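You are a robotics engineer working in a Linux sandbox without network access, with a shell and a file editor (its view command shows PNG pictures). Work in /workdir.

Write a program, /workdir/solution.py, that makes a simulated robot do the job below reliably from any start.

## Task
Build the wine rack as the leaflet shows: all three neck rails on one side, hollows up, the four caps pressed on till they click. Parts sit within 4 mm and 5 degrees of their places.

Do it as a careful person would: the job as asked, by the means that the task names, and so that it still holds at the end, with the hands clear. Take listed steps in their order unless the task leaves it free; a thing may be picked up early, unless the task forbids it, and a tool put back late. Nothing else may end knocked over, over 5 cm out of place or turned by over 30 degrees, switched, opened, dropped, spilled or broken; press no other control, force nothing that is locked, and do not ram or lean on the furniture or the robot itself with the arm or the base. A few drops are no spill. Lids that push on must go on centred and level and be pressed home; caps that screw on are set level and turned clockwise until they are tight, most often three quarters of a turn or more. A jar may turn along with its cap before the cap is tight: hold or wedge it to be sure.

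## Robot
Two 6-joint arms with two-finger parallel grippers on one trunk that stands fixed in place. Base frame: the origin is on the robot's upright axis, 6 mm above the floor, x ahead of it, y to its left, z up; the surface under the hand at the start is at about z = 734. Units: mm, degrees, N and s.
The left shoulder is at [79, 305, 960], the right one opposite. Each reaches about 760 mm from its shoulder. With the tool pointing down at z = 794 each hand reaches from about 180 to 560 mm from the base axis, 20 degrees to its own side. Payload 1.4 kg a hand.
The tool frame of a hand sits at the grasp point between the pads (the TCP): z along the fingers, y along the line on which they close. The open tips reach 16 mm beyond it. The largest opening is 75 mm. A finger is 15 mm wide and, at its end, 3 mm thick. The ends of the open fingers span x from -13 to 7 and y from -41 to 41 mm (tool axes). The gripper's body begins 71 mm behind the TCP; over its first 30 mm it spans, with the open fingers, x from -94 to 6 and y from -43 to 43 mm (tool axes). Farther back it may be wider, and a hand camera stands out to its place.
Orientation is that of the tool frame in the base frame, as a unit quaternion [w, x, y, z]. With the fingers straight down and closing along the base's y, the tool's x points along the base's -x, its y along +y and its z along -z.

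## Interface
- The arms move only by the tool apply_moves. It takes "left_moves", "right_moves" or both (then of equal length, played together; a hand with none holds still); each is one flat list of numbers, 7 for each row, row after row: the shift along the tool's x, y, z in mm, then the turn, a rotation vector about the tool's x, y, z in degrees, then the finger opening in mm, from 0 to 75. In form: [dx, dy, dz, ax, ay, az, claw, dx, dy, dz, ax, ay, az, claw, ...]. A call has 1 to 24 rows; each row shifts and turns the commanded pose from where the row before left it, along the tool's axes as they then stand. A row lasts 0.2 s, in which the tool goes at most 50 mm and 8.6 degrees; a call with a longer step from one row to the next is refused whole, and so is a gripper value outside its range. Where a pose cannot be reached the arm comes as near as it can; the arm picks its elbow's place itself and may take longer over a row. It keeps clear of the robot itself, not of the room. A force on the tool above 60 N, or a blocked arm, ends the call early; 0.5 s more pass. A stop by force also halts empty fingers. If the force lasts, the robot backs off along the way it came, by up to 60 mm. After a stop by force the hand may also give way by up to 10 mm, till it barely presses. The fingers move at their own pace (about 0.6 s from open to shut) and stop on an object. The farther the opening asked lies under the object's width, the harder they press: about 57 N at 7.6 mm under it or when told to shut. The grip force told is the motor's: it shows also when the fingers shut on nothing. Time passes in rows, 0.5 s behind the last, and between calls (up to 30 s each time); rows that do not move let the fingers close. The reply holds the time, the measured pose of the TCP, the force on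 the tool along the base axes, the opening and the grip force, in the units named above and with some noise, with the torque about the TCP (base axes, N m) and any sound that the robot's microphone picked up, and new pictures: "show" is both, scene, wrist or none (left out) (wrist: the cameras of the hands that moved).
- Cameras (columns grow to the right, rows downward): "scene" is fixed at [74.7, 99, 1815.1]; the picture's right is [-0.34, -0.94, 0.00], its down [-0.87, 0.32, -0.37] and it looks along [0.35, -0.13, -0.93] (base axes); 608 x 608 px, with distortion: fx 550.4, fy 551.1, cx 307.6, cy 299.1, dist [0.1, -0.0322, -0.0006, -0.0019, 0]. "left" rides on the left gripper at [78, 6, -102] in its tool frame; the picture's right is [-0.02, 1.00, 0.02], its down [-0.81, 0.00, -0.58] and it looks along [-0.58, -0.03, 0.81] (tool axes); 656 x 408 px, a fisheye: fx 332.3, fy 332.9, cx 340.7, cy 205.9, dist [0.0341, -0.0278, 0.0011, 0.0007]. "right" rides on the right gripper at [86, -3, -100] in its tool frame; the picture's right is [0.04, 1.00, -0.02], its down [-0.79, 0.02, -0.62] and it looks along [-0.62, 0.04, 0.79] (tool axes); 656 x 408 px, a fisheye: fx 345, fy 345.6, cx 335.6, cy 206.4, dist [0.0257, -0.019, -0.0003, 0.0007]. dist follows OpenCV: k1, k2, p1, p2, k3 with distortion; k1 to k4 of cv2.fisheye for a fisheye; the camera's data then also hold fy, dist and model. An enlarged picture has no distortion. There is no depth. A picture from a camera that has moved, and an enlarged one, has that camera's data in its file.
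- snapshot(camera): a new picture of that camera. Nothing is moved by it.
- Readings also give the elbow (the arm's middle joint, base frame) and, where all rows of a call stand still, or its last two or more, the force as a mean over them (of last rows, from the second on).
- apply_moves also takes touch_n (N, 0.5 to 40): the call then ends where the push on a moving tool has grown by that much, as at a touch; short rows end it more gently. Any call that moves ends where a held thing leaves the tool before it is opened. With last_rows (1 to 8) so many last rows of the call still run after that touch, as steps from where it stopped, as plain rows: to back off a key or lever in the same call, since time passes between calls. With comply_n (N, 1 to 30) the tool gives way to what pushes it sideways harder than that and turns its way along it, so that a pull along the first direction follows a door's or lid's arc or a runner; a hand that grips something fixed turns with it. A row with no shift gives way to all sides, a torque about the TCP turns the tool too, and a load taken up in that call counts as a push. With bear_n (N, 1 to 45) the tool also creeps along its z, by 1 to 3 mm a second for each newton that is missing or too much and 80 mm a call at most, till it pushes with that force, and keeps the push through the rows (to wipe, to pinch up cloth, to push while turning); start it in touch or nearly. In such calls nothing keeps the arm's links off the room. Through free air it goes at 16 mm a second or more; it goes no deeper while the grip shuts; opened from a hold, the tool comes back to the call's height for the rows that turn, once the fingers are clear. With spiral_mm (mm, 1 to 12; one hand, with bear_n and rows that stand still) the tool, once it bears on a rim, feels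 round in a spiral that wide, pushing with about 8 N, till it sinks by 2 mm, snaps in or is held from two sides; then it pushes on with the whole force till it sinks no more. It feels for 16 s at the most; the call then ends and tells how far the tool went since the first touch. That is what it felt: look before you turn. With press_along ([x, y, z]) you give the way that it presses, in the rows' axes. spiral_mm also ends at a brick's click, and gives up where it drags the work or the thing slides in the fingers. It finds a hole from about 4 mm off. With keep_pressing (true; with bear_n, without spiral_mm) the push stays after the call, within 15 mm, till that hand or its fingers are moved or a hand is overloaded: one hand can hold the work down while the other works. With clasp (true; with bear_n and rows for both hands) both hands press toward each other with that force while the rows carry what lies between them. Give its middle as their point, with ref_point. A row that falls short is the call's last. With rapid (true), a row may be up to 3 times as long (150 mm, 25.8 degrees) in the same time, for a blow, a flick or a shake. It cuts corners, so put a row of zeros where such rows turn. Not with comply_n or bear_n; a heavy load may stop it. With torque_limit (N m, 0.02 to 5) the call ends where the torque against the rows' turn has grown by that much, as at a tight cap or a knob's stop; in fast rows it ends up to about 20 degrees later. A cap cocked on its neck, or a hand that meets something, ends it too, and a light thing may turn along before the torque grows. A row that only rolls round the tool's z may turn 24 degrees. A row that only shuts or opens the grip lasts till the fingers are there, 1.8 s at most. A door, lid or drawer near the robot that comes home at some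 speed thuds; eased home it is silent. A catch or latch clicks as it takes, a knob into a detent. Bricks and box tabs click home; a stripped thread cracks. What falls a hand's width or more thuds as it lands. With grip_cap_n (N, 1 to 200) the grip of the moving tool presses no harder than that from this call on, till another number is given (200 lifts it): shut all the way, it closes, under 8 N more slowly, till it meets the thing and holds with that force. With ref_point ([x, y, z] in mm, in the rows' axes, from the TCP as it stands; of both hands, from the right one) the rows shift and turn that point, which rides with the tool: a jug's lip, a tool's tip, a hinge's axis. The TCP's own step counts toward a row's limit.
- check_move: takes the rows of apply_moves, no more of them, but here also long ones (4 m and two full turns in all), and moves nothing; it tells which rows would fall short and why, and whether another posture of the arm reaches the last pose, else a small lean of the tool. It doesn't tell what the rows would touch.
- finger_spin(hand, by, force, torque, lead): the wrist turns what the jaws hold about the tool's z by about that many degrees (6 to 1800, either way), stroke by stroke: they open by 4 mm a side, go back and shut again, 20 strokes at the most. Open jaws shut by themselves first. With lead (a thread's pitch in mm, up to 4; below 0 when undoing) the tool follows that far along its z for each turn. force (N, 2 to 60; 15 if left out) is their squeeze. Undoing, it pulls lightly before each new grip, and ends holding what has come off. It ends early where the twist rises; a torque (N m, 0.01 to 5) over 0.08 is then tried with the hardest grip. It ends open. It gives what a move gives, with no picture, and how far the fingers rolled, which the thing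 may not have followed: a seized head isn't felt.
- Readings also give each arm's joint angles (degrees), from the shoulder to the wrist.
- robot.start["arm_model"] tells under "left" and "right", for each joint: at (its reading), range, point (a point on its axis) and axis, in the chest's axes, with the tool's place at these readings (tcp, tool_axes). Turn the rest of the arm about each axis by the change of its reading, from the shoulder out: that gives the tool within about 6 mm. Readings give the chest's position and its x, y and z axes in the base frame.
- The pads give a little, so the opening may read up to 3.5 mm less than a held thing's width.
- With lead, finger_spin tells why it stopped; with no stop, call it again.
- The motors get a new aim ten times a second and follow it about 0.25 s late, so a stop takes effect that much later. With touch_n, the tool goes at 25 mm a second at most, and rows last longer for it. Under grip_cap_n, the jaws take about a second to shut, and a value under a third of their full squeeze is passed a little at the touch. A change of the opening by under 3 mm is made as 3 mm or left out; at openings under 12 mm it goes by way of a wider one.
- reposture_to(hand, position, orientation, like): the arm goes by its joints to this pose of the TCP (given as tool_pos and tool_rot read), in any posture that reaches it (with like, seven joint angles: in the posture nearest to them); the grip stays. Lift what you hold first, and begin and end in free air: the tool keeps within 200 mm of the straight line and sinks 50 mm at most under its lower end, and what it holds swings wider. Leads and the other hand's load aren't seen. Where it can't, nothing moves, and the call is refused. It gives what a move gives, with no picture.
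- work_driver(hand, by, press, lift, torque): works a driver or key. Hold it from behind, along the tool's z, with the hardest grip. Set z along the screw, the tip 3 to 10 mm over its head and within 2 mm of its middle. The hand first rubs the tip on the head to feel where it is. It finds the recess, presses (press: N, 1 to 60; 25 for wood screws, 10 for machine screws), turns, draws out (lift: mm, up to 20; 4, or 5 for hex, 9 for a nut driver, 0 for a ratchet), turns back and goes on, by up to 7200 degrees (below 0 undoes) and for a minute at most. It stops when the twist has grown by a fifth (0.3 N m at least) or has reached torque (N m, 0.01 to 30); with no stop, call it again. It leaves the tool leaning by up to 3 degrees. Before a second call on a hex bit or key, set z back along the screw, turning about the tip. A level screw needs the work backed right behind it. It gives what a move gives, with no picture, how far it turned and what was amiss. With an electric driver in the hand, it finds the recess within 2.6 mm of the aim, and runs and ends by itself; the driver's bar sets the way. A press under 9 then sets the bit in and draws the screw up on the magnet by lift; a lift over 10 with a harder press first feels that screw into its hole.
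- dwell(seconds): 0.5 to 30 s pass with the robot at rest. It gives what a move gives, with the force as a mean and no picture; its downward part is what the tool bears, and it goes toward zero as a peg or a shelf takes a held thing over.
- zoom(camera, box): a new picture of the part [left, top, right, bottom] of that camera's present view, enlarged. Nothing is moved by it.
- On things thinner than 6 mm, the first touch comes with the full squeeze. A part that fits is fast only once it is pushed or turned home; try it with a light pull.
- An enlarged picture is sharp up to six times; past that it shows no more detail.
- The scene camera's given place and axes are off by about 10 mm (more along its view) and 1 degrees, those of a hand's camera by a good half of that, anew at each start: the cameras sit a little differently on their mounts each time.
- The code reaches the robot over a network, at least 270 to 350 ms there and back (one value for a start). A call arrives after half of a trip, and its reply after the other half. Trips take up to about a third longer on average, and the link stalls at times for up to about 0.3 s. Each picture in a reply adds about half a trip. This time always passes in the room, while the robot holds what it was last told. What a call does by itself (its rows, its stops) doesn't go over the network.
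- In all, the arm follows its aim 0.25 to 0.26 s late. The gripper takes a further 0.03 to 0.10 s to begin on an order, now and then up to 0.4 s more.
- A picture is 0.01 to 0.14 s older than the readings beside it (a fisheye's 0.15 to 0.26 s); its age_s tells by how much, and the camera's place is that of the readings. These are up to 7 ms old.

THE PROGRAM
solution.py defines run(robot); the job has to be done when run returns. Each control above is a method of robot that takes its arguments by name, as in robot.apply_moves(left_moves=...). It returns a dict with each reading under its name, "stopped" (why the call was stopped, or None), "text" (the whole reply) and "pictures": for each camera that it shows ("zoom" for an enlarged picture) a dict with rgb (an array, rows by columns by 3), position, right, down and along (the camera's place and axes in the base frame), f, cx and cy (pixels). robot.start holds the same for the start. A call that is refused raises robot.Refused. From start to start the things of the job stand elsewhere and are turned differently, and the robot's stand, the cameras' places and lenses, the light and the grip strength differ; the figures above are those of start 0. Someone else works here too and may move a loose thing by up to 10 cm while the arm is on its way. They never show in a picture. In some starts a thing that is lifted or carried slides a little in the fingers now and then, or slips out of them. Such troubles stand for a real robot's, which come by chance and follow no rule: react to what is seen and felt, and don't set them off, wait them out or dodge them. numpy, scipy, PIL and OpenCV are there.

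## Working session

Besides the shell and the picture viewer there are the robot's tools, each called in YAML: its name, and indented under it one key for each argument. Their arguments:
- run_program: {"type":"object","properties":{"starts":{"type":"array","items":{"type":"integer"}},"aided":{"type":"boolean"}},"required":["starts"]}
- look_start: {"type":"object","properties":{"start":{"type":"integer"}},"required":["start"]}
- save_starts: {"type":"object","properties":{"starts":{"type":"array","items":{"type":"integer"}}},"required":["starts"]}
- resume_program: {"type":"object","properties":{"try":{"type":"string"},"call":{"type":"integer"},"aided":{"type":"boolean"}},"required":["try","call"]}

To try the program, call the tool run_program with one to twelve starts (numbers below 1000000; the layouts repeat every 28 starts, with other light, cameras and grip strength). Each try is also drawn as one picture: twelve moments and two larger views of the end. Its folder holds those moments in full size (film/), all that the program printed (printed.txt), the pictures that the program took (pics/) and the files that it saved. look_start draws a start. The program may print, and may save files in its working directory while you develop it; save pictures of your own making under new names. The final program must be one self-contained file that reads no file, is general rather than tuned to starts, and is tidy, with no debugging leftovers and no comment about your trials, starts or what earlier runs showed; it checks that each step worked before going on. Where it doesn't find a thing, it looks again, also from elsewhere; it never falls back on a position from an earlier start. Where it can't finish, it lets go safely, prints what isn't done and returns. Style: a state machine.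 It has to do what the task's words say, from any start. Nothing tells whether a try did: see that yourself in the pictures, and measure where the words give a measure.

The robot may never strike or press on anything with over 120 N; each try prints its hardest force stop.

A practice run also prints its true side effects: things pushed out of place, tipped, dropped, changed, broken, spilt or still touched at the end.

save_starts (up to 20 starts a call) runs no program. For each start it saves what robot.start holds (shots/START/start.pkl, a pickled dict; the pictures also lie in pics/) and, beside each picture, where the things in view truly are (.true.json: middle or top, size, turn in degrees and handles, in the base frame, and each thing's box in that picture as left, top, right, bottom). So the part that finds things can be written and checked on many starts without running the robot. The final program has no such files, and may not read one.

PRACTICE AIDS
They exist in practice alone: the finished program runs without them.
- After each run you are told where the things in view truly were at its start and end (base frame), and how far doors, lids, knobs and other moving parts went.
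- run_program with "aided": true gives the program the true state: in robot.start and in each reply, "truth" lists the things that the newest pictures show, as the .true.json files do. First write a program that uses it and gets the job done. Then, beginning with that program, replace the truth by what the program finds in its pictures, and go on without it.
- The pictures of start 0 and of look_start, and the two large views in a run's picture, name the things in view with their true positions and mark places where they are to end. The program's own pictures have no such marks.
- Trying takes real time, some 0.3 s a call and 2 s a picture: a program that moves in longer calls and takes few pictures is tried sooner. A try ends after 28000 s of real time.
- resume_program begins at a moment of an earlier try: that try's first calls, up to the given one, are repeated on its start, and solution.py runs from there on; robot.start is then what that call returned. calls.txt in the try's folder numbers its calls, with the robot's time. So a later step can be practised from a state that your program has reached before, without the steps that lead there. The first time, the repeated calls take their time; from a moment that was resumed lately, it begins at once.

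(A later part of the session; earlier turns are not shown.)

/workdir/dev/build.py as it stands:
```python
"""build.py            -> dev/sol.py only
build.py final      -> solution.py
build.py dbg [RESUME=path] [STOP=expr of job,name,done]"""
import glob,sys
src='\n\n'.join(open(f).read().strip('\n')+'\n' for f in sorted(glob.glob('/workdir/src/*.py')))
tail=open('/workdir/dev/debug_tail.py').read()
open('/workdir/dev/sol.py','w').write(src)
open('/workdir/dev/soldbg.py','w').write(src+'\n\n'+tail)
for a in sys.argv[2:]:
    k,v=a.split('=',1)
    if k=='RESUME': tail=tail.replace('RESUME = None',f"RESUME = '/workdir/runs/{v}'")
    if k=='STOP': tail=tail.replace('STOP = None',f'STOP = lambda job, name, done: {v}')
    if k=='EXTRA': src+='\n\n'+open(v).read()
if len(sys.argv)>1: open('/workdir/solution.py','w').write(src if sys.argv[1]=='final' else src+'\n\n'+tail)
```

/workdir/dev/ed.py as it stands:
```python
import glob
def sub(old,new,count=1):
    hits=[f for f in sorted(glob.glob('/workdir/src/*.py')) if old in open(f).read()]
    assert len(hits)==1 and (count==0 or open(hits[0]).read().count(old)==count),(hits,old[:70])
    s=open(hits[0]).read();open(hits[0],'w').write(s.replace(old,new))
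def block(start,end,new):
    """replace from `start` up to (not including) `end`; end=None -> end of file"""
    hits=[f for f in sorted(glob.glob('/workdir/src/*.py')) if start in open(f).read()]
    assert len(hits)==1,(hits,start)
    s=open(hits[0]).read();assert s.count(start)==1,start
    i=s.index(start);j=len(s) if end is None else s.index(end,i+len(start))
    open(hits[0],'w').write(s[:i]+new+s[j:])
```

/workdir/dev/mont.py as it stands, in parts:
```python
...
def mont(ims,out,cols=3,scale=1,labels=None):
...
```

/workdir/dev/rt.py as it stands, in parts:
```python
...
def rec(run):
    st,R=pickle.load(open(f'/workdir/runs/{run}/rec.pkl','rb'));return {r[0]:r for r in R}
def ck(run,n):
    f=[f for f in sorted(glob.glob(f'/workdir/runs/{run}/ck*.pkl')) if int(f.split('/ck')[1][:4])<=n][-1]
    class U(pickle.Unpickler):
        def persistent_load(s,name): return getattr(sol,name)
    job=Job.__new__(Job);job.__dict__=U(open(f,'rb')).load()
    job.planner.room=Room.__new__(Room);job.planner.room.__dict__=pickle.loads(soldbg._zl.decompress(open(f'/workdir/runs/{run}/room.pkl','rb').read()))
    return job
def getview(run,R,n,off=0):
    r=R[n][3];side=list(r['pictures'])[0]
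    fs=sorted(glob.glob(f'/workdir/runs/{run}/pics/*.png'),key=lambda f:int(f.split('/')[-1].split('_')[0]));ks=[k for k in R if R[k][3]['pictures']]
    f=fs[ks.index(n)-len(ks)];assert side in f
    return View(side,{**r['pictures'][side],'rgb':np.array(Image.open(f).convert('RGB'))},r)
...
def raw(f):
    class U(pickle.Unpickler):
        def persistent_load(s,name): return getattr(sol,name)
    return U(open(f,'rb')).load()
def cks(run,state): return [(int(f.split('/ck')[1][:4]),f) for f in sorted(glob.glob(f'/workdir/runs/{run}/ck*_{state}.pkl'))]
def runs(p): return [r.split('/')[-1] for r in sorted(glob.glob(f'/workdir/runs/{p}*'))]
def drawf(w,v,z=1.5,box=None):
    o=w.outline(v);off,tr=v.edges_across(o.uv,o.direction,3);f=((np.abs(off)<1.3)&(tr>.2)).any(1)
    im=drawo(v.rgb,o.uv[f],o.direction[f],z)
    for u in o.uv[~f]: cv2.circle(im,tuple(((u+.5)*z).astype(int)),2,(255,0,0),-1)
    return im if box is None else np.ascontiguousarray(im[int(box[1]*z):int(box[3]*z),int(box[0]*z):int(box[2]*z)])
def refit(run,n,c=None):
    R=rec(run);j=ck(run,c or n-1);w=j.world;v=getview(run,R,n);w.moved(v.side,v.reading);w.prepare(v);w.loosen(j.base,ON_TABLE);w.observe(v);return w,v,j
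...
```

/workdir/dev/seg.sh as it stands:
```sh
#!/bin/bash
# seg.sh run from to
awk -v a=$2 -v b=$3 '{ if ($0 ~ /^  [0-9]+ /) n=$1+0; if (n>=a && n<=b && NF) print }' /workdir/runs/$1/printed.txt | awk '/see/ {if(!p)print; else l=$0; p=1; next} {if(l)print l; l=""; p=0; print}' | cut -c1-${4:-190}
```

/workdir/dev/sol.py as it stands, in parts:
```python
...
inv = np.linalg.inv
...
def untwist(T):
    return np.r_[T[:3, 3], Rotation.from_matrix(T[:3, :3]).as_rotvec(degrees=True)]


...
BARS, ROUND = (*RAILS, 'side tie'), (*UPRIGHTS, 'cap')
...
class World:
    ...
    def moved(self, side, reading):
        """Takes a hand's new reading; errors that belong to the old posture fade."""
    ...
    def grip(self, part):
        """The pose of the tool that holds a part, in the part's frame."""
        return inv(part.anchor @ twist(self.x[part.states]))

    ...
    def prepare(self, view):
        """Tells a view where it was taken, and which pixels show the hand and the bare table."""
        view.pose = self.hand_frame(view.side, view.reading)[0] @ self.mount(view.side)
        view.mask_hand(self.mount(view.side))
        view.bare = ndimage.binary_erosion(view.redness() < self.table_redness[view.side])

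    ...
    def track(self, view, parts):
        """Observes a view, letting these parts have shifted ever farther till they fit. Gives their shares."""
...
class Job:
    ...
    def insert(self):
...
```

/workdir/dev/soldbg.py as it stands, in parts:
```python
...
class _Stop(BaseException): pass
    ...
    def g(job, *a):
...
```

```bash
cd /workdir && dev/seg.sh 028_start186 515 530 190 | head -36; echo; dev/seg.sh 028_start190 612 652 150 | grep -vE '^(Trouble|RECOVER|CARRY)|l3 gap' | head -60;  dev/seg.sh 028_start190 783 792 150
```

```text
  515 l6 gap21.2 F[2.8 -1.7 0.5] goal[-0.3 -0.5 18.5 0.1 0.3 -0.2] 
  516 l6 gap21.2 F[1.0 -0.5 1.0] goal[-0.0 -1.0 8.6 0.2 0.3 -0.1] 
  517 l6 gap21.2 F[1.3 -1.3 6.8] goal[1.0 -0.5 0.2 0.2 0.0 -0.0] 
RELEASE #517 done 13 t1629 
  518 l2 gap21.2 F[1.5 -1.4 5.9] goal[1.0 -0.5 0.2 0.2 0.0 -0.0] 
    see base(1267,0.96)[0.7 0.2 -0.3 -0.0 -0.1 -0.0] bottle rail(419,0.99)[0.3 0.0 -0.2 0.1 -0.3 0.1] low: s0.9964
  519 l3 gap21.2 F[-1.2 1.3 -3.0] goal[0.8 0.6 2.8 0.4 -0.2 0.2] 
  520 l4 gap38.3 F[-0.6 -0.3 -0.6] goal[1.6 1.6 3.1 0.3 -0.2 -0.2] 
WITHDRAW #520 done 14 t1645 
  521 l5 gap38.3 F[-2.9 3.2 -2.4] 
  522 l2 gap38.3 F[-2.1 2.1 -2.0] 
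    see base(1925,0.97)[-0.6 -0.1 0.1 -0.0 0.0 0.1] bottle rail(623,0.98)[0.8 -0.1 0.6 -0.0 -0.1 0.1] low: s0.9964
CHOOSE #522 done 14 t1648 
REACH #522 done 14 t1649 left side tie cost 2 tilt 25 lean 0 at [5.7 -0.0 19.5] from [254.0 -180.1 732.8] to seat [301.7 204.7 991.9]
  523 l18 gap38.3 F[-2.7 5.3 -3.0] grip[-60.9 39.8 -300.7 -18.5 -8.7 -14.0] 
  524 l18 gap38.3 F[0.2 0.6 1.8] grip[0.0 0.6 -54.6 -0.3 -0.1 0.1] 
  525 l2 gap38.3 F[0.4 0.3 1.3] grip[-0.0 0.5 -54.5 -0.3 -0.1 0.1] 
    see base(0,0.80)[-0.6 0.5 -0.3 0.0 0.0 -0.1] side tie(445,0.95)[-0.7 0.7 -0.1 -0.0 0.0 -0.3] low: s0.9964
GRASP #525 done 14 t1658 
  526 l3 gap38.3 F[-0.3 1.4 1.5] grip[-0.1 -0.4 -49.6 0.1 0.1 -0.1] 
  527 l4 gap38.3 F[-2.0 4.6 0.9] grip[1.2 0.3 -35.8 0.3 0.3 0.1] 
  528 l6 gap38.3 F[-2.2 6.1 3.0] grip[-5.2 0.2 -5.6 0.1 -0.6 0.2] 
  529 l3 gap38.3 F[0.2 0.7 5.5] grip[-4.8 0.6 -5.4 0.0 -0.3 -0.1] 
  530 l3 gap38.3 F[2.3 -3.9 7.9] grip[-4.3 0.7 -5.2 -0.1 -0.5 -0.1] 

  612 r18 gap36.7 F[2.0 1.2 -0.4] grip[0.3 -3.8 -49.1 0.2 0.0 -0.0] 
  613 r2 gap36.7 F[1.6 1.3 -0.5] grip[0.3 -3.8 -49.1 0.2 0.0 -0.0] 
    see base(0,0.80)[0.2 -0.1 0.0 -0.0 0.0 -0.0] side tie(353,0.66)[-0.2 0.4 0.1 0.0 0.0 -0.2] low: s0.9366
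    see base(0,0.80)[0.2 -0.2 -0.2 -0.0 -0.0 -0.0] side tie(352,0.95)[-4.3 0.4 0.1 -0.0 0.0 -0.2] low: s0.9366
GRASP #613 done 15 t1954 
  614 r3 gap36.7 F[-0.5 0.6 -1.9] grip[-0.1 -0.3 -49.4 0.1 0.1 0.0] 
  615 r4 gap36.7 F[-0.3 0.3 1.9] grip[-1.1 1.4 -37.8 0.1 0.0 0.2] 
  616 r3 gap36.7 F[-0.4 -0.4 1.8] grip[0.9 0.3 -35.5 0.1 -0.1 -0.0] 
  617 r6 gap36.7 F[-1.3 0.5 2.1] grip[-2.8 0.4 -3.4 -0.1 -0.1 0.2] 
  618 r3 gap36.7 F[-0.3 -1.1 2.0] grip[0.0 -1.0 -0.4 0.1 -0.1 -0.0] 
  619 r4 gap19.6 F[1.0 0.5 0.1] grip[-1.0 -1.3 -0.1 0.1 -0.2 -0.1] 
  620 r4 gap19.6 F[-0.1 0.2 -2.8] goal[458.6 234.2 -234.0 -0.1 -0.1 -161.7] 
  621 r2 gap19.6 F[0.2 0.7 -2.1] goal[458.6 234.2 -234.0 -0.1 -0.1 -161.7] 
    see base(0,0.80)[-0.0 0.0 -0.0 -0.0 -0.0 0.0] side tie(302,0.95)[0.1 0.0 -0.8 0.0 -0.1 -0.0] low: s0.9366
  622 r23 gap19.6 F[-1.3 -1.0 -3.7] goal[195.1 286.9 -37.3 -19.7 8.0 -87.6] 
  623 r22 gap19.6 F[-5.8 -5.0 -5.2] goal[59.2 166.2 53.0 -10.7 6.6 -36.9] 
  624 r22 gap19.6 F[-2.7 -5.7 -3.3] goal[-0.5 -0.8 32.4 -0.2 0.1 -0.3] 
  625 r2 gap19.6 F[-2.0 -4.4 -2.9] goal[-0.5 -0.8 32.4 -0.2 0.1 -0.3] 
    see base(1120,0.95)[1.4 -0.0 -0.5 -0.1 -0.0 0.3] side tie(302,0.95)[0.0 0.0 -0.0 0.0 -0.0 0.0] low: s0.9365
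INSERT #625 done 15 t1982 
  626 r3 gap19.6 F[3.2 7.3 3.1] goal[-0.0 0.6 27.0 0.0 -0.7 -0.3] 
  627 r3 gap19.6 F[3.2 6.6 3.1] goal[1.1 0.1 25.4 0.2 -0.1 0.1] 
  628 r2 gap19.6 F[2.5 5.3 2.3] goal[1.1 0.2 25.4 0.2 -0.1 0.1] 
    see base(1195,0.93)[1.3 0.2 0.1 -0.0 -0.0 -0.1] side tie(302,0.95)[0.0 0.0 -0.0 0.0 0.0 -0.0] low: s0.9365
  629 r3 gap19.6 F[-3.3 -6.0 -3.3] goal[-0.3 0.2 26.3 0.2 0.5 0.1] 
  630 r3 gap19.6 F[3.1 6.7 3.5] goal[1.6 0.6 23.2 -0.1 -0.1 0.1] 
  631 r3 gap19.6 F[-3.6 -7.1 -4.6] goal[0.7 -0.4 26.0 -0.2 0.1 -0.0] 
  632 r3 gap19.6 F[2.2 5.5 2.8] goal[1.6 0.2 23.1 -0.1 -0.3 0.1] 
  633 r3 gap19.6 F[-3.4 -6.7 -4.0] goal[0.0 0.5 25.7 -0.1 0.0 -0.0] 
  634 r6 gap19.6 F[1.5 3.9 11.1] goal[-2.6 -0.9 22.6 -0.2 1.4 0.1] 
TROUBLE the side tie does not go on ['insert']
  636 r4 gap19.6 F[1.3 2.0 4.5] goal[-3.7 -0.7 23.5 -0.2 1.5 -0.3] 
  637 r5 gap19.6 F[-3.8 -7.5 -5.1] goal[-3.3 0.3 30.9 -0.2 1.3 -0.4] 
  638 r2 gap19.6 F[-2.3 -4.7 -3.1] goal[-3.3 0.3 31.0 -0.2 1.3 -0.4] 
    see base(1063,0.90)[0.1 -0.7 -0.3 -0.0 0.0 -0.0] side tie(297,0.95)[0.3 0.0 -0.0 0.0 -0.6 0.0] low: s0.9365
  639 r5 gap19.6 F[-3.0 -5.6 -4.0] goal[-1.0 0.3 32.1 -0.0 -0.2 -0.4] 
  640 r2 gap19.6 F[-2.3 -4.9 -3.1] goal[-1.0 0.3 32.1 -0.0 -0.2 -0.4] 
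    see base(1101,0.94)[0.1 0.1 -0.0 -0.0 -0.0 -0.0] side tie(297,0.95)[0.0 0.0 0.0 0.0 -0.0 0.0] low: s0.9365
INSERT #640 done 15 t2057 
  641 r3 gap19.6 F[3.2 6.8 3.4] goal[1.3 0.6 27.1 -0.0 -0.6 0.0] 
  642 r3 gap19.6 F[3.4 6.3 3.0] goal[0.2 -0.6 25.7 0.1 0.3 -0.0] 
  643 r2 gap19.6 F[2.8 5.1 2.4] goal[0.2 -0.6 25.7 0.1 0.3 -0.0] 
    see base(1168,0.91)[-0.9 0.9 0.1 0.1 -0.0 0.1] side tie(297,0.95)[0.1 0.0 0.0 0.0 0.0 -0.0] low: s0.9364
  644 r3 gap19.6 F[2.6 4.7 2.4] goal[2.5 0.4 24.4 0.1 -0.1 0.1] 
  645 r6 gap19.6 F[2.4 4.6 10.7] goal[1.2 -0.3 23.1 -0.3 1.1 0.0] 
TROUBLE the side tie does not go on ['insert']
  647 r3 gap19.6 F[1.6 3.2 5.3] goal[-0.2 0.3 23.8 -0.3 1.2 -0.1] 
  648 r5 gap19.6 F[-3.0 -6.2 -3.7] goal[0.1 0.5 30.7 -0.2 1.2 -0.1] 
  649 r2 gap19.6 F[-2.4 -5.0 -3.3] goal[0.1 0.5 30.7 -0.2 1.2 -0.1] 
    see base(1070,0.96)[0.4 -1.1 -0.3 -0.0 0.0 -0.2] side tie(291,0.95)[0.2 -0.0 0.0 -0.0 -0.4 0.0] low: s0.9364
  650 r6 gap19.6 F[0.9 1.6 0.7] goal[-1.2 0.4 31.2 0.0 -0.1 -0.2] 
  651 r2 gap19.6 F[1.5 2.6 1.4] goal[-1.2 0.5 31.1 0.0 -0.1 -0.2] 
    see base(1098,0.92)[0.4 1.1 0.2 0.0 -0.0 0.2] side tie(294,0.95)[0.0 -0.0 -0.0 -0.0 -0.0 0.0] low: s0.9364
INSERT #651 done 15 t2118 
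  652 r3 gap19.6 F[1.4 3.2 1.2] goal[1.5 0.3 24.6 0.0 -0.5 -0.4] 
  783 r5 gap23.4 F[-0.1 0.2 15.7] goal[0.5 -0.8 -1.9 -0.0 0.3 0.1] 
  784 r5 gap23.4 F[-4.7 -3.4 15.4] goal[0.7 -0.4 -3.0 0.0 0.7 0.0] heard: snap 
  785 r8 gap23.4 F[-2.9 -2.1 -2.4] goal[1.0 -0.6 1.5 -0.3 -0.2 0.1] 
RELEASE #785 done 19 t2948 
  786 r3 gap23.4 F[-4.8 -3.8 -3.3] goal[2.5 -0.2 1.4 -0.4 -0.4 -0.0] 
  787 r4 gap40.3 F[-0.4 -0.7 -0.4] goal[1.2 0.4 1.4 -0.4 0.0 -0.3] 
WITHDRAW #787 done 20 t2966 
TROUBLE a pose is out of reach ['withdraw', 'move', 'reading_at']
Trouble: a pose is out of reach.
RECOVER #787 done 20 t2966 
  788 l3 gap40.3 F[0.1 0.3 0.9] 
  789 r3 gap40.3 F[2.1 0.7 0.2] 
CHOOSE #789 done 20 t2967 
FINISH #789 done 20 t2967 
  790 r19 gap40.3 F[1.9 0.6 1.1] 
  791 r19 gap40.3 F[1.8 -1.5 2.7] 
  792 r19 gap40.3 F[0.4 -1.0 0.4] 
REPORT #792 done 20 t2977 
The rack is built.
END t2977 cpu192
```

```bash
cd /workdir/dev && cat > t54.py <<'E'
from rt import *
ims=[]
for run,n,c in (('028_start186',525,525),('028_start190',613,613),('028_start190',628,625),('028_start190',643,640)):
    w,v,j=refit(run,n,c);ims.append(drawf(w,v,1.3))
mont(ims,'/workdir/v/a.png',2,1)
E
python t54.py; cd ..; dev/seg.sh 028_start186 531 562 150 | grep -vE '^  [0-9]+ [lr][0-9]{2}|    see'
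```

```text
  531 l3 gap38.3 F[-0.7 3.2 6.5] grip[-4.4 -0.1 -4.9 -0.2 -0.6 0.0] 
  532 l3 gap38.3 F[1.7 -2.8 8.8] grip[-3.8 0.3 -4.9 -0.2 -0.6 0.0] 
  533 l3 gap38.3 F[0.3 2.1 16.8] grip[-3.2 -0.3 -3.2 0.3 -0.3 -0.2] 
TROUBLE something holds up the left hand ['grasp', 'straddle', 'steer', 'check_free']
Trouble: something holds up the left hand.
RECOVER #533 done 14 t1668 
  534 l6 gap38.3 F[-0.4 1.2 0.9] grip[-5.3 0.4 -5.9 0.0 -0.8 -0.0] 
  535 r3 gap27.8 F[1.4 -1.6 1.6] 
CHOOSE #535 done 14 t1671 
REACH #535 done 14 t1672 left side tie cost 2 tilt 20 lean 0 at [5.0 -0.0 19.6] from [254.0 -180.1 732.8] to seat [301.6 204.7 991.9]
  536 l8 gap38.3 F[0.9 -2.3 -1.9] grip[-0.6 0.0 -52.1 0.0 -0.1 0.1] 
  537 l2 gap38.3 F[0.7 -1.3 -1.1] grip[-0.7 -0.1 -52.0 0.0 -0.1 0.1] 
CHOOSE #537 done 14 t1676 
SEARCH #537 done 14 t1676 
  543 r4 gap75.1 F[-1.1 -0.7 -0.3] 
  544 r2 gap75.1 F[-1.9 -0.6 -0.5] 
  547 r2 gap75.1 F[-0.6 0.1 -1.1] 
CHOOSE #547 done 14 t1720 
REACH #547 done 14 t1721 left side tie cost 2 tilt 25 lean 0 at [5.7 -0.0 19.5] from [233.9 -237.7 732.8] to seat [301.7 204.7 991.9]
  553 l2 gap38.3 F[-1.5 5.2 0.3] grip[-0.8 0.3 -54.2 -0.1 0.0 0.0] 
GRASP #553 done 14 t1749 
  554 l3 gap38.3 F[0.7 -1.4 1.5] grip[0.9 0.3 -49.8 0.1 0.2 0.1] 
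  555 l4 gap38.3 F[-2.6 6.9 0.8] grip[1.0 -1.2 -36.0 0.1 -0.0 -0.0] 
  556 l6 gap38.3 F[-2.6 7.8 0.9] grip[-3.8 0.9 -4.0 0.2 -0.3 0.3] 
  557 l3 gap38.3 F[2.9 -5.0 -0.7] grip[-1.4 -0.6 -3.2 0.1 0.2 -0.0] 
  558 l3 gap38.3 F[-2.4 7.0 1.3] grip[-0.6 0.0 -0.4 0.1 0.2 -0.0] 
  559 l4 gap20.9 F[2.4 -5.2 -0.1] grip[-0.1 -0.3 -0.0 -0.4 0.0 -0.1] 
  560 l4 gap20.9 F[0.2 -0.4 -2.7] goal[283.4 344.5 -251.1 -0.2 0.2 -128.5] 
  561 l2 gap20.9 F[0.4 -0.4 -1.9] goal[283.5 344.5 -251.1 -0.2 0.2 -128.5] 
CARRY #561 done 14 t1760 
```

View /workdir/v/a.png

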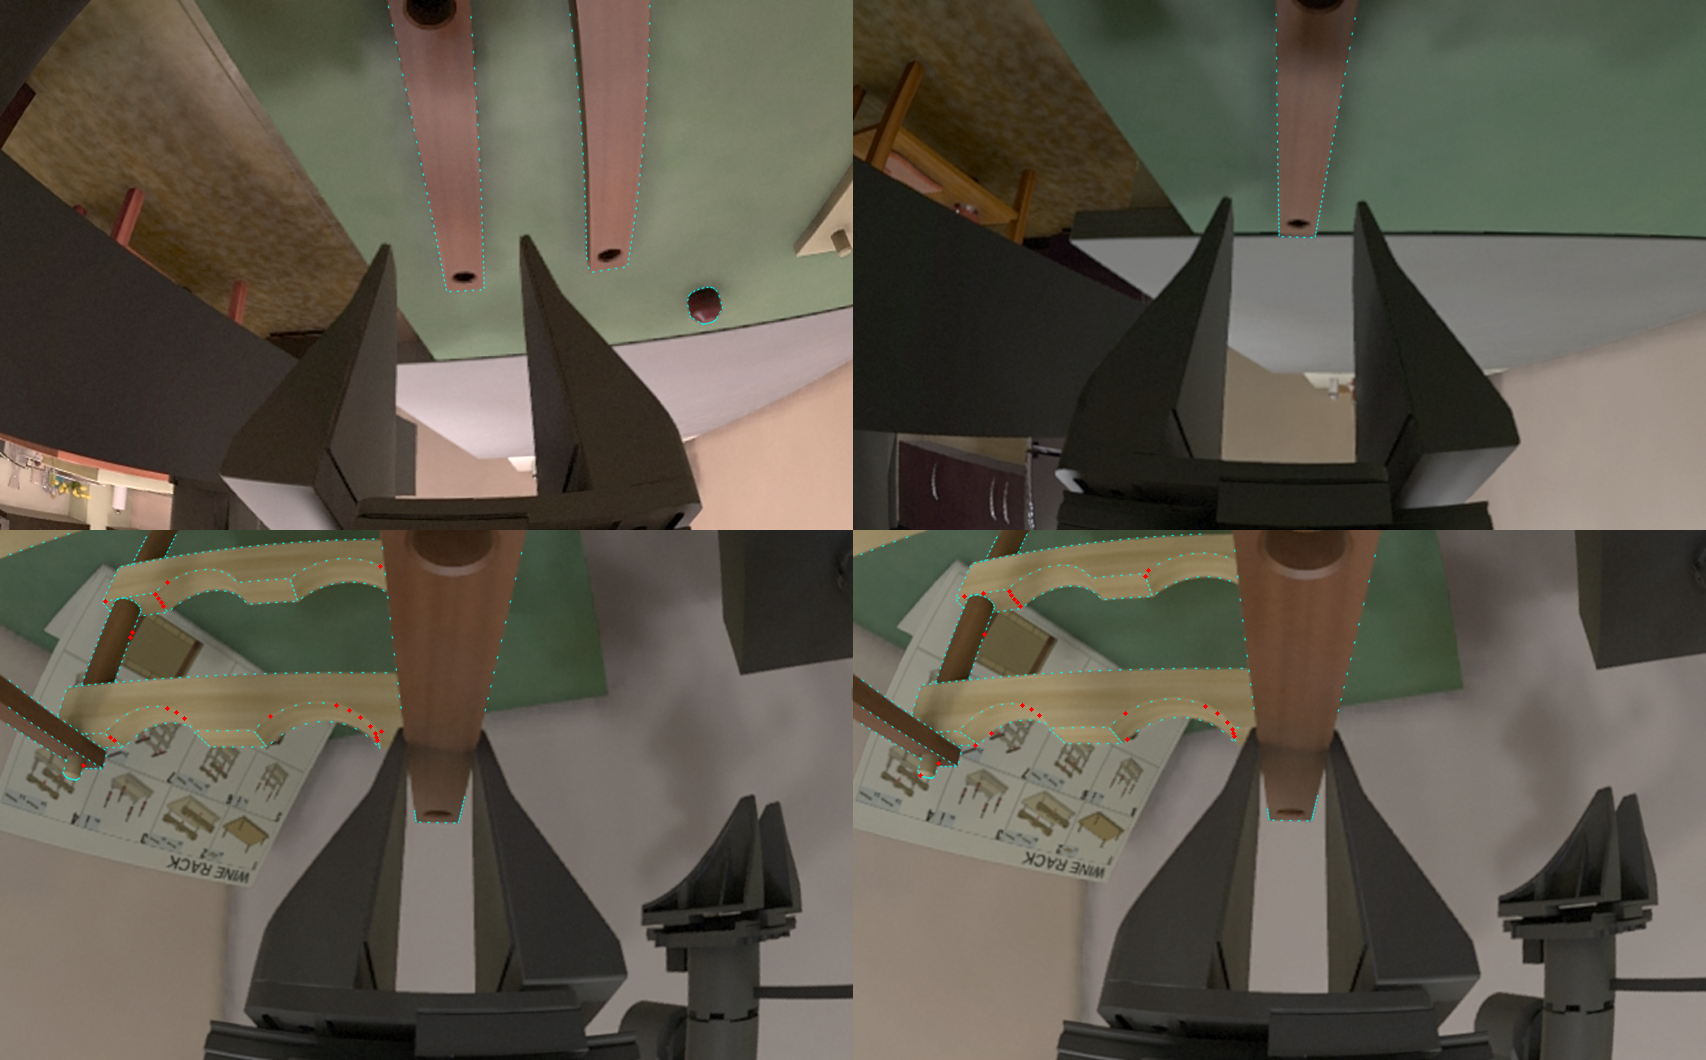

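```bash
cd /workdir && cat src/20_shapes.py
```

```text
# ---------------------------------------------------------------- shapes
# An edge is sampled in short pieces: [middle, direction times length, normal, normal].
# The normals are those of the two faces that meet there, times the faces' widths.

def straight_edge(a, b, normal_1, normal_2, step=6):
    a, b = np.asarray(a, float), np.asarray(b, float)
    n = max(1, round(norm(b - a) / step))
    return [[a + (i + .5) / n * (b - a), (b - a) / n, normal_1, normal_2] for i in range(n)]


def round_edge(centre, radius, normal_1, normal_2, n=18):
    """A level circle; its normals are given as (outward, upward)."""
    spokes = turn('z', np.arange(n) * 360 / n)[:, :3, 0]
    return [[centre + radius * u, np.cross(Z, u) * 2 * np.pi * radius / n,
             normal_1[0] * u + normal_1[1] * Z, normal_2[0] * u + normal_2[1] * Z] for u in spokes]


def outside(excess):
    """Signed distance to a box, from a point's excess over it along each axis."""
    return norm(np.maximum(excess, 0)) + np.minimum(excess.max(-1), 0)


class Bar:
    """A flat-bottomed solid along x whose top follows the heights zs."""

    def __init__(self, xs, zs, width):
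        self.xs, self.zs = np.array(xs, float), np.array(zs, float)
        self.low = np.array([xs[0], -width / 2, 0])
        self.high = np.array([xs[-1], width / 2, max(zs)])
        corners = np.c_[np.r_[xs[0], xs, xs[-1]], np.zeros(len(xs) + 2), np.r_[0, zs, 0]]
        sides = np.roll(corners, -1, 0) - corners
        normals, half = np.cross(sides, Y), width / 2 * Y
        self.edges = []
        for i, (corner, side, normal) in enumerate(zip(corners, sides, normals)):
            for out in (half, -half):
                self.edges += straight_edge(corner + out, corner + side + out,
                                            unit(normal) * width, unit(out) * min(zs))
            if unit(normal) @ unit(normals[i - 1]) < .85:
                self.edges += straight_edge(corner - half, corner + half, unit(normal) * min(zs),
                                            unit(normals[i - 1]) * min(zs), 4 + width / 100)

    def hides(self, points, rays, reach):
        a, b = (self.low - points) / rays, (self.high - points) / rays
        enter = np.maximum(np.minimum(a, b).max(1), 1)
        leave = np.minimum(np.maximum(a, b).min(1), reach)
        hit = enter < leave
        inner = points[hit, None] + rays[hit, None] * np.linspace(enter[hit], leave[hit], 9).T[..., None]
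        hit[hit] = (inner[..., 2] < np.interp(inner[..., 0], self.xs, self.zs)).any(1)
        return hit

    def distance(self, points):
        return outside(np.maximum(self.low - points, points - self.high))


class Rod:
    """An upright round solid with a profile of (radius, height) that narrows at the top.

    A small crease says that its circles show only where they bound it.
    """

    def __init__(self, profile, x=0, y=0, crease=1., facets=24):
        self.axis, profile = np.array([x, y, 0.]), np.array(profile, float)
        self.radius, self.bottom, self.top = profile[:, 0].max(), profile[0, 1], profile[-1, 1]
        self.foot, self.shoulder = profile[profile[:, 0] == self.radius, 1]
        sides = np.diff(profile, axis=0)
        normals = np.vstack([[0, -20], np.c_[sides[:, 1], -sides[:, 0]], [0, profile[-1, 0]]])
        self.edges = []
        for (radius, z), below, above in zip(profile, normals, normals[1:]):
            self.edges += round_edge(self.axis + z * Z, radius, crease * below, crease * above)
        for a, b, normal in zip(profile, profile[1:], unit(normals[1:]) / 100):
            for angle in np.arange(facets) * 360 / facets:
                here, before, after = (np.array([turn('z', angle + k * 180 / facets)[:3, 0], Z])
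                                       for k in (0, -1, 1))
                self.edges += straight_edge(self.axis + a @ here, self.axis + b @ here,
                                            normal @ before, normal @ after, 5)

    def hides(self, points, rays, reach):
        points = points - self.axis
        a, b = (self.foot - points[:, 2]) / rays[:, 2], (self.shoulder - points[:, 2]) / rays[:, 2]
        enter, leave = np.maximum(np.minimum(a, b), .7), np.minimum(np.maximum(a, b), reach)
        nearest = np.clip(-(points * rays)[:, :2].sum(1) / (rays ** 2)[:, :2].sum(1), enter, leave)
        return (enter < leave) & (norm((points + rays * nearest[:, None])[:, :2]) < .98 * self.radius)

    def distance(self, points):
        z = points[..., 2]
        return outside(np.stack([norm((points - self.axis)[..., :2]) - self.radius,
                                 np.maximum(self.bottom - z, z - self.top)], -1))


class Shape:
    """A part at its nominal size; the origin is the middle of its underside."""

    def __init__(self, size, solids, holes=()):
        self.size, self.solids = np.array(size, float), solids
        self.box = np.transpose(grid((-.5, .5), (-.5, .5), (0, 1))) * size
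        rims = [round_edge(np.array([x, 0, size[2] - 1.2]), 6.2, (0, 8), (0, 8)) for x in holes]
        self.edges = np.concatenate([solid.edges for solid in solids] + rims)


PEG_X, PEG_Y, PEG_RADIUS, PEG_LENGTH = 112., 80., 6., 58.
BOARD, RAIL, SLEEVE, TIE, CAP = 18., 34., 70., 12., 22.
CORNERS = [(i * PEG_X, j * PEG_Y) for i in (-1, 1) for j in (-1, 1)]


def peg(foot, x=0, y=0):
    top = foot + PEG_LENGTH
    return Rod([(PEG_RADIUS, foot), (PEG_RADIUS, top - 1.8), (PEG_RADIUS - 1.8, top)], x, y)


def rail(radius, depth):
    """A rail with two round hollows of this radius and depth."""
    x = radius * np.sin(np.linspace(-1, 1, 11) * np.arccos(1 - depth / radius))
    z = RAIL - depth + radius - np.sqrt(radius ** 2 - x ** 2)
    bar = Bar(np.r_[-130, x - 50, x + 50, 130], np.r_[RAIL, z, z, RAIL], 22)
    return Shape((260, 22, RAIL), [bar], (-PEG_X, PEG_X))


RAILS, UPRIGHTS = ('neck rail', 'bottle rail'), ('lower upright', 'upper upright')
BARS, ROUND = (*RAILS, 'side tie'), (*UPRIGHTS, 'cap')
KIT = {'base': 1, **dict.fromkeys(RAILS, 3), **dict.fromkeys(UPRIGHTS, 4), 'side tie': 2, 'cap': 4}
SHAPES = {
    'base': Shape((270, 194, BOARD + PEG_LENGTH), [Bar((-134.5, 134.5), (17.5, 17.5), 193)]
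                  + [peg(BOARD, x, y) for x, y in CORNERS]),
    'neck rail': rail(17, 10),
    'bottle rail': rail(40, 16),
    **dict.fromkeys(UPRIGHTS, Shape((22, 22, SLEEVE + PEG_LENGTH),
                                    [Rod([(10.9, 0), (10.9, SLEEVE - 1), (9.9, SLEEVE)]), peg(SLEEVE)])),
    'side tie': Shape((194, 22, TIE), [Bar((-97, 97), (TIE, TIE), 22)], (-PEG_Y, PEG_Y)),
    'cap': Shape((26, 26, CAP), [Rod([(10.6, 0), (12.75, 4), (12.75, 15), (6, CAP)], crease=.001)]),
}


@dataclass(eq=False)
class Seat:
    """A place in the rack: its pose in the base's frame, and how far the pegs stand above that."""
    kind: str
    anchor: np.ndarray
    depth: float
    part: object = None


def leaflet():
    """The steps of the leaflet in their order, each a list of seats."""
    steps, stub = [], PEG_LENGTH - RAIL
    for tier, z in enumerate(BOARD + (RAIL + SLEEVE) * np.arange(3)):
        if tier:
            steps.append([Seat(UPRIGHTS[tier - 1], shift(x, y, z - SLEEVE), stub) for x, y in CORNERS])
        steps.append([Seat(kind, shift(0, y, z), PEG_LENGTH) for kind, y in zip(RAILS, (-PEG_Y, PEG_Y))])
    steps.append([Seat('side tie', shift(x, 0, z + RAIL) @ turn('z', 90), stub) for x in (-PEG_X, PEG_X)])
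    return steps + [[Seat('cap', shift(x, y, z + RAIL + TIE), stub - TIE) for x, y in CORNERS]]


# The shelf and the pedestals that the arms stand on.
SHELF, SHELF_PLACE = Bar((-140, 156), (60, 60), 920), np.array([0, 0, 812.])
PEDESTALS = [Rod([(60, 872), (60, 1020)], *foot[:2]) for foot in FOOT.values()]

# Balls that fill the upper arm, the forearm and the wrist: x, y, z and radius in the frame of each link.
ARM_BALLS = {1: [(0, 0, z, 42) for z in (0, 53, 106, 159, 212)],
             2: [(0, 0, 0, 50), (-25, 0, 55, 48), (-18, 0, 110, 40), (-10, 0, 160, 38), (0, 0, 210, 40)],
             3: [(0, 0, 0, 46), (0, 0, 40, 38), (-62, 0, 50, 38), (-62, 0, 78, 38)]}

# Cross-sections of a finger in the tool frame: z, front x, rear x, thickness.
FINGER = np.array([[16, 6, -5, 3], [-13.8, 6, -32, 8], [-36, 6, -60, 17], [-50, 6, -97, 23], [-90, 6, -97, 26]])


def finger_corners(sign, gap):
    """For each cross-section: inner front, inner rear, outer rear and outer front corner."""
    return np.array([[(x, sign * (gap / 2 + y), z) for x, y in ((front, 0), (rear, 0), (rear, thick), (front, thick))]
                     for z, front, rear, thick in FINGER])


def finger_edges(gap):
    """The edges that bound the fingers as their own camera sees them."""
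    lines = np.array([[(5.6, 2.39, 16), (5.72, 7.67, -13.8)], [(5.72, 7.67, -13.8), (5.9, 19.35, -42)],
                      [(-2.9, -.71, 16), (-55.2, 2.47, -42)]]) + gap / 2 * Y
    return np.concatenate([straight_edge(a, b, X, -X, 3)[1:-1] for a, b in np.r_[lines, lines * (1, -1, 1)]])
```

```bash
cd /workdir && python - <<'E'
import sys; sys.path.insert(0,'dev')
from ed import *
sub("""        hit = enter < leave
        inner""","""        hit = (enter < leave) & ((points[:, 2] < self.high[2] - 1.5) | (rays[:, 2] < 0))    # the holes' rims show
        inner""")
sub("6.2, (0, 8), (0, 8)) for x in holes]","6.25, (-4, 4), (-4, 4)) for x in holes]")
E
python dev/build.py; cd dev; cat > t57.py <<'E'
from rt import *
ims=[]
for run in runs('028'):
    R=rec(run);out=[]
    for c,f in cks(run,'insert'):
        e=raw(f)['errand']
        if e.part.kind not in BARS: continue
        n=next(k for k in R if k>c and R[k][3]['pictures'])
        j=ck(run,c);w=j.world;part=j.errand.part;v=getview(run,R,n);w.moved(v.side,v.reading);w.prepare(v);g=w.grip(part)
        sh=w.track(v,[part,j.base]);d=untwist(g@inv(w.grip(part)))
        out.append(f'{part.kind[0]}{n}:{sh[0]:.2f} {d[0]:+.1f}')
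        if part.kind=='side tie' and run[-3:] in('190','184') and len(ims)<4 or len(ims)<1: ims.append(drawf(w,v,2.2,(220,0,460,260)))
    print(run[-3:],*out)
mont(ims,'/workdir/v/a.png',4,1)
E
python t57.py
```

```text
183 b122:0.98 -0.0 n179:0.85 -0.1 n410:0.89 +0.2 b440:0.98 -0.2 n585:0.99 +0.3 b620:0.88 +0.1 s657:0.99 -0.0 s686:0.92 -1.0
184 n86:0.99 +0.1 b115:0.98 -0.2 n353:0.98 +0.1 b383:0.98 +0.2 n531:0.88 -0.2 b562:0.65 -0.7 s601:0.99 +0.2 s629:0.99 -0.1
185 b105:0.85 +0.1 n154:0.85 -0.8 n287:0.79 +0.0 b314:0.84 +0.0 n456:0.81 +0.2 b485:0.97 +0.2 s518:0.94 -0.6 s547:0.98 -0.0
186 n105:0.99 +0.1 b158:0.97 +0.4 n299:0.91 +0.3 b332:0.97 +0.5 n478:0.98 -0.1 b508:0.91 -0.2 s568:0.89 -0.5 s597:0.94 -0.1
188 n82:0.88 -0.0 b135:0.98 +0.1 n283:0.97 +0.2 b311:0.90 +0.3 n451:0.99 -0.4 b481:0.84 -0.0 s510:0.97 -0.5 s539:0.94 +1.5
189 n117:0.99 +0.2 b173:0.94 +0.2 n310:0.99 -0.1 b337:0.69 +0.2 n481:0.96 +0.0 b508:0.97 -0.0 s541:0.90 -0.0 s565:0.83 -0.1
190 b165:0.98 -0.0 n220:0.98 +0.2 n361:0.94 +0.1 b391:0.88 +0.0 b535:0.97 +0.0 n566:0.93 -0.1 s600:0.93 -0.9 s628:0.93 +2.4 s643:0.93 +2.2 s654:0.92 +2.1
192 n136:0.98 +0.3 b191:0.97 -0.1 n335:0.66 -0.1 b363:0.65 +0.1
193 n174:0.86 +0.2 b207:0.97 -0.0 n358:0.99 +0.2 b389:0.97 +0.3
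195 n128:0.94 -0.2 b175:0.97 +0.4 n325:0.94 +0.1 b351:0.97 -0.1 n503:0.98 +0.0 b531:0.98 -0.0 s563:0.99 -0.1 s588:0.99 -0.0
```

View /workdir/v/a.png

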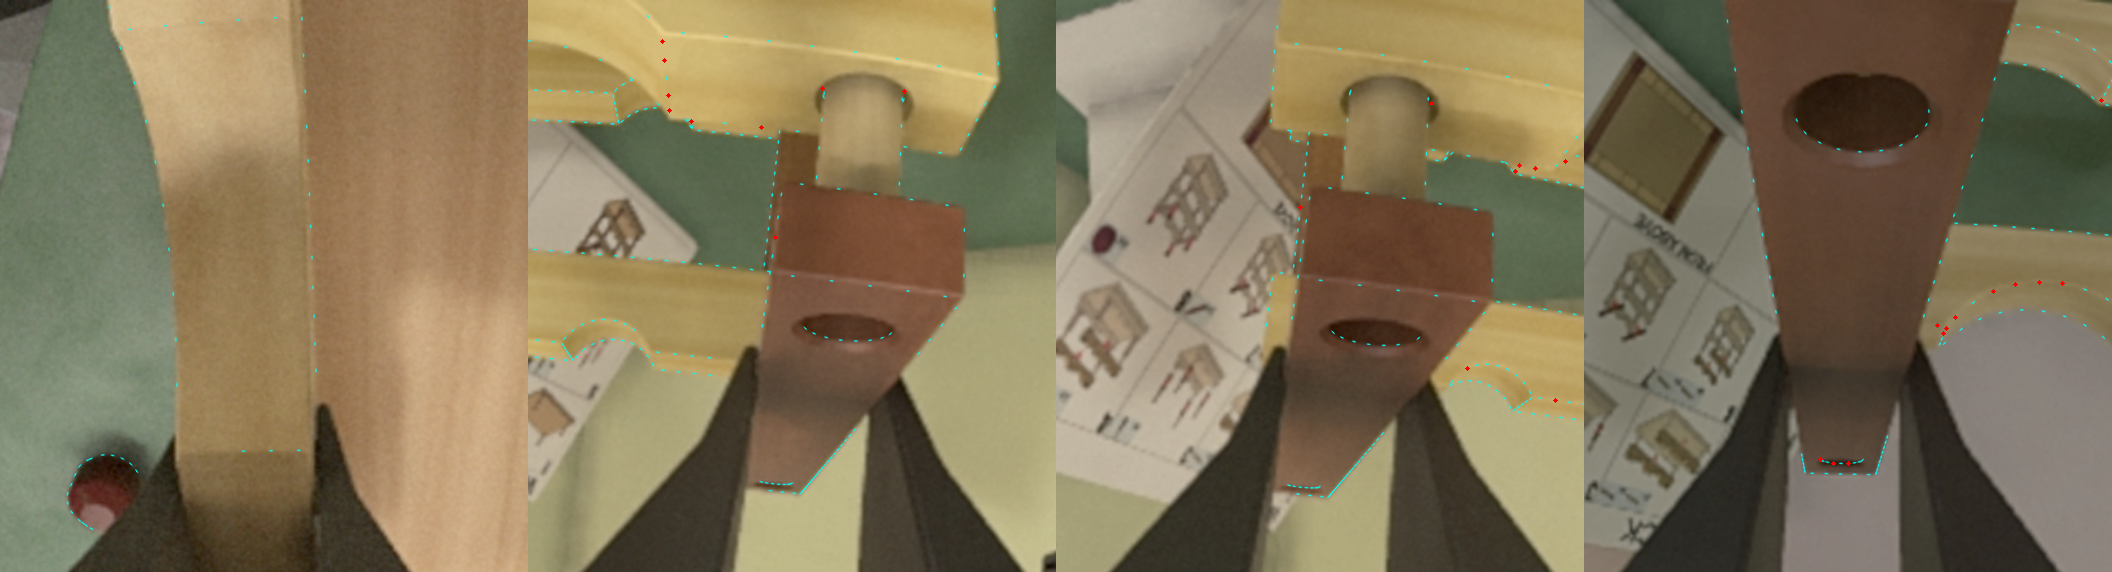

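```bash
cd /workdir/dev; cat > t57.py <<'E'
from rt import *
ims=[]
for run,n in (('028_start184',562),('028_start192',335),('028_start192',363),('028_start189',337),('028_start185',287)):
    R=rec(run)
    j=ck(run,n);w=j.world;part=j.errand.part;v=getview(run,R,n);w.moved(v.side,v.reading);w.prepare(v);g=w.grip(part)
    sh=w.track(v,[part,j.base]);print(sh)
    ims.append(drawf(w,v,2,(250,0,440,300)))
mont(ims,'/workdir/v/a.png',5,1)
E
python t57.py; cd ..; for a in "184 562" "192 335" "192 363" "189 337" "185 287"; do set -- $a; dev/seg.sh 028_start$1 $2 $2 130 | grep see | tail -1; done; grep -n "visible_pieces" src/*.py
```

```text
[0.65 0.96]
[0.66 0.96]
[0.65 0.96]
[0.69 0.97]
[0.79 0.97]
    see base(1065,0.97)[-0.4 -0.0 -0.1 0.0 0.1 0.1] bottle rail(433,0.62)[0.2 -0.0 -0.1 -0.0 -0.1 0.0] low: s1.0038
    see base(677,0.96)[-0.0 -1.0 0.0 -0.0 0.0 -0.0] neck rail(412,0.66)[-0.1 -0.0 -0.0 -0.0 0.0 -0.0] low: s16(70,0.24) s1.0295
    see base(1306,0.97)[0.1 -0.3 -0.1 -0.0 0.0 0.0] bottle rail(403,0.65)[0.1 -0.0 -0.1 -0.0 0.1 -0.0] low: s1.0295
    see base(1454,0.97)[0.4 0.2 0.1 -0.0 -0.0 0.2] bottle rail(389,0.69)[0.1 -0.0 -0.2 0.0 -0.2 -0.1] low: s0.9447
    see base(805,0.97)[0.1 0.2 -0.1 0.0 -0.0 0.0] neck rail(404,0.79)[0.0 0.1 0.2 0.1 -0.1 -0.1] low: s0.9520
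src/30_view.py:106:def visible_pieces(edges, eyes, focal):
src/40_world.py:225:            shown, bounding = visible_pieces(edges, carry(inv(T), eye) / scale, view.focal[0])
src/50_find.py:63:        shown, bounding = visible_pieces(edges, eyes, view.focal[0])
```

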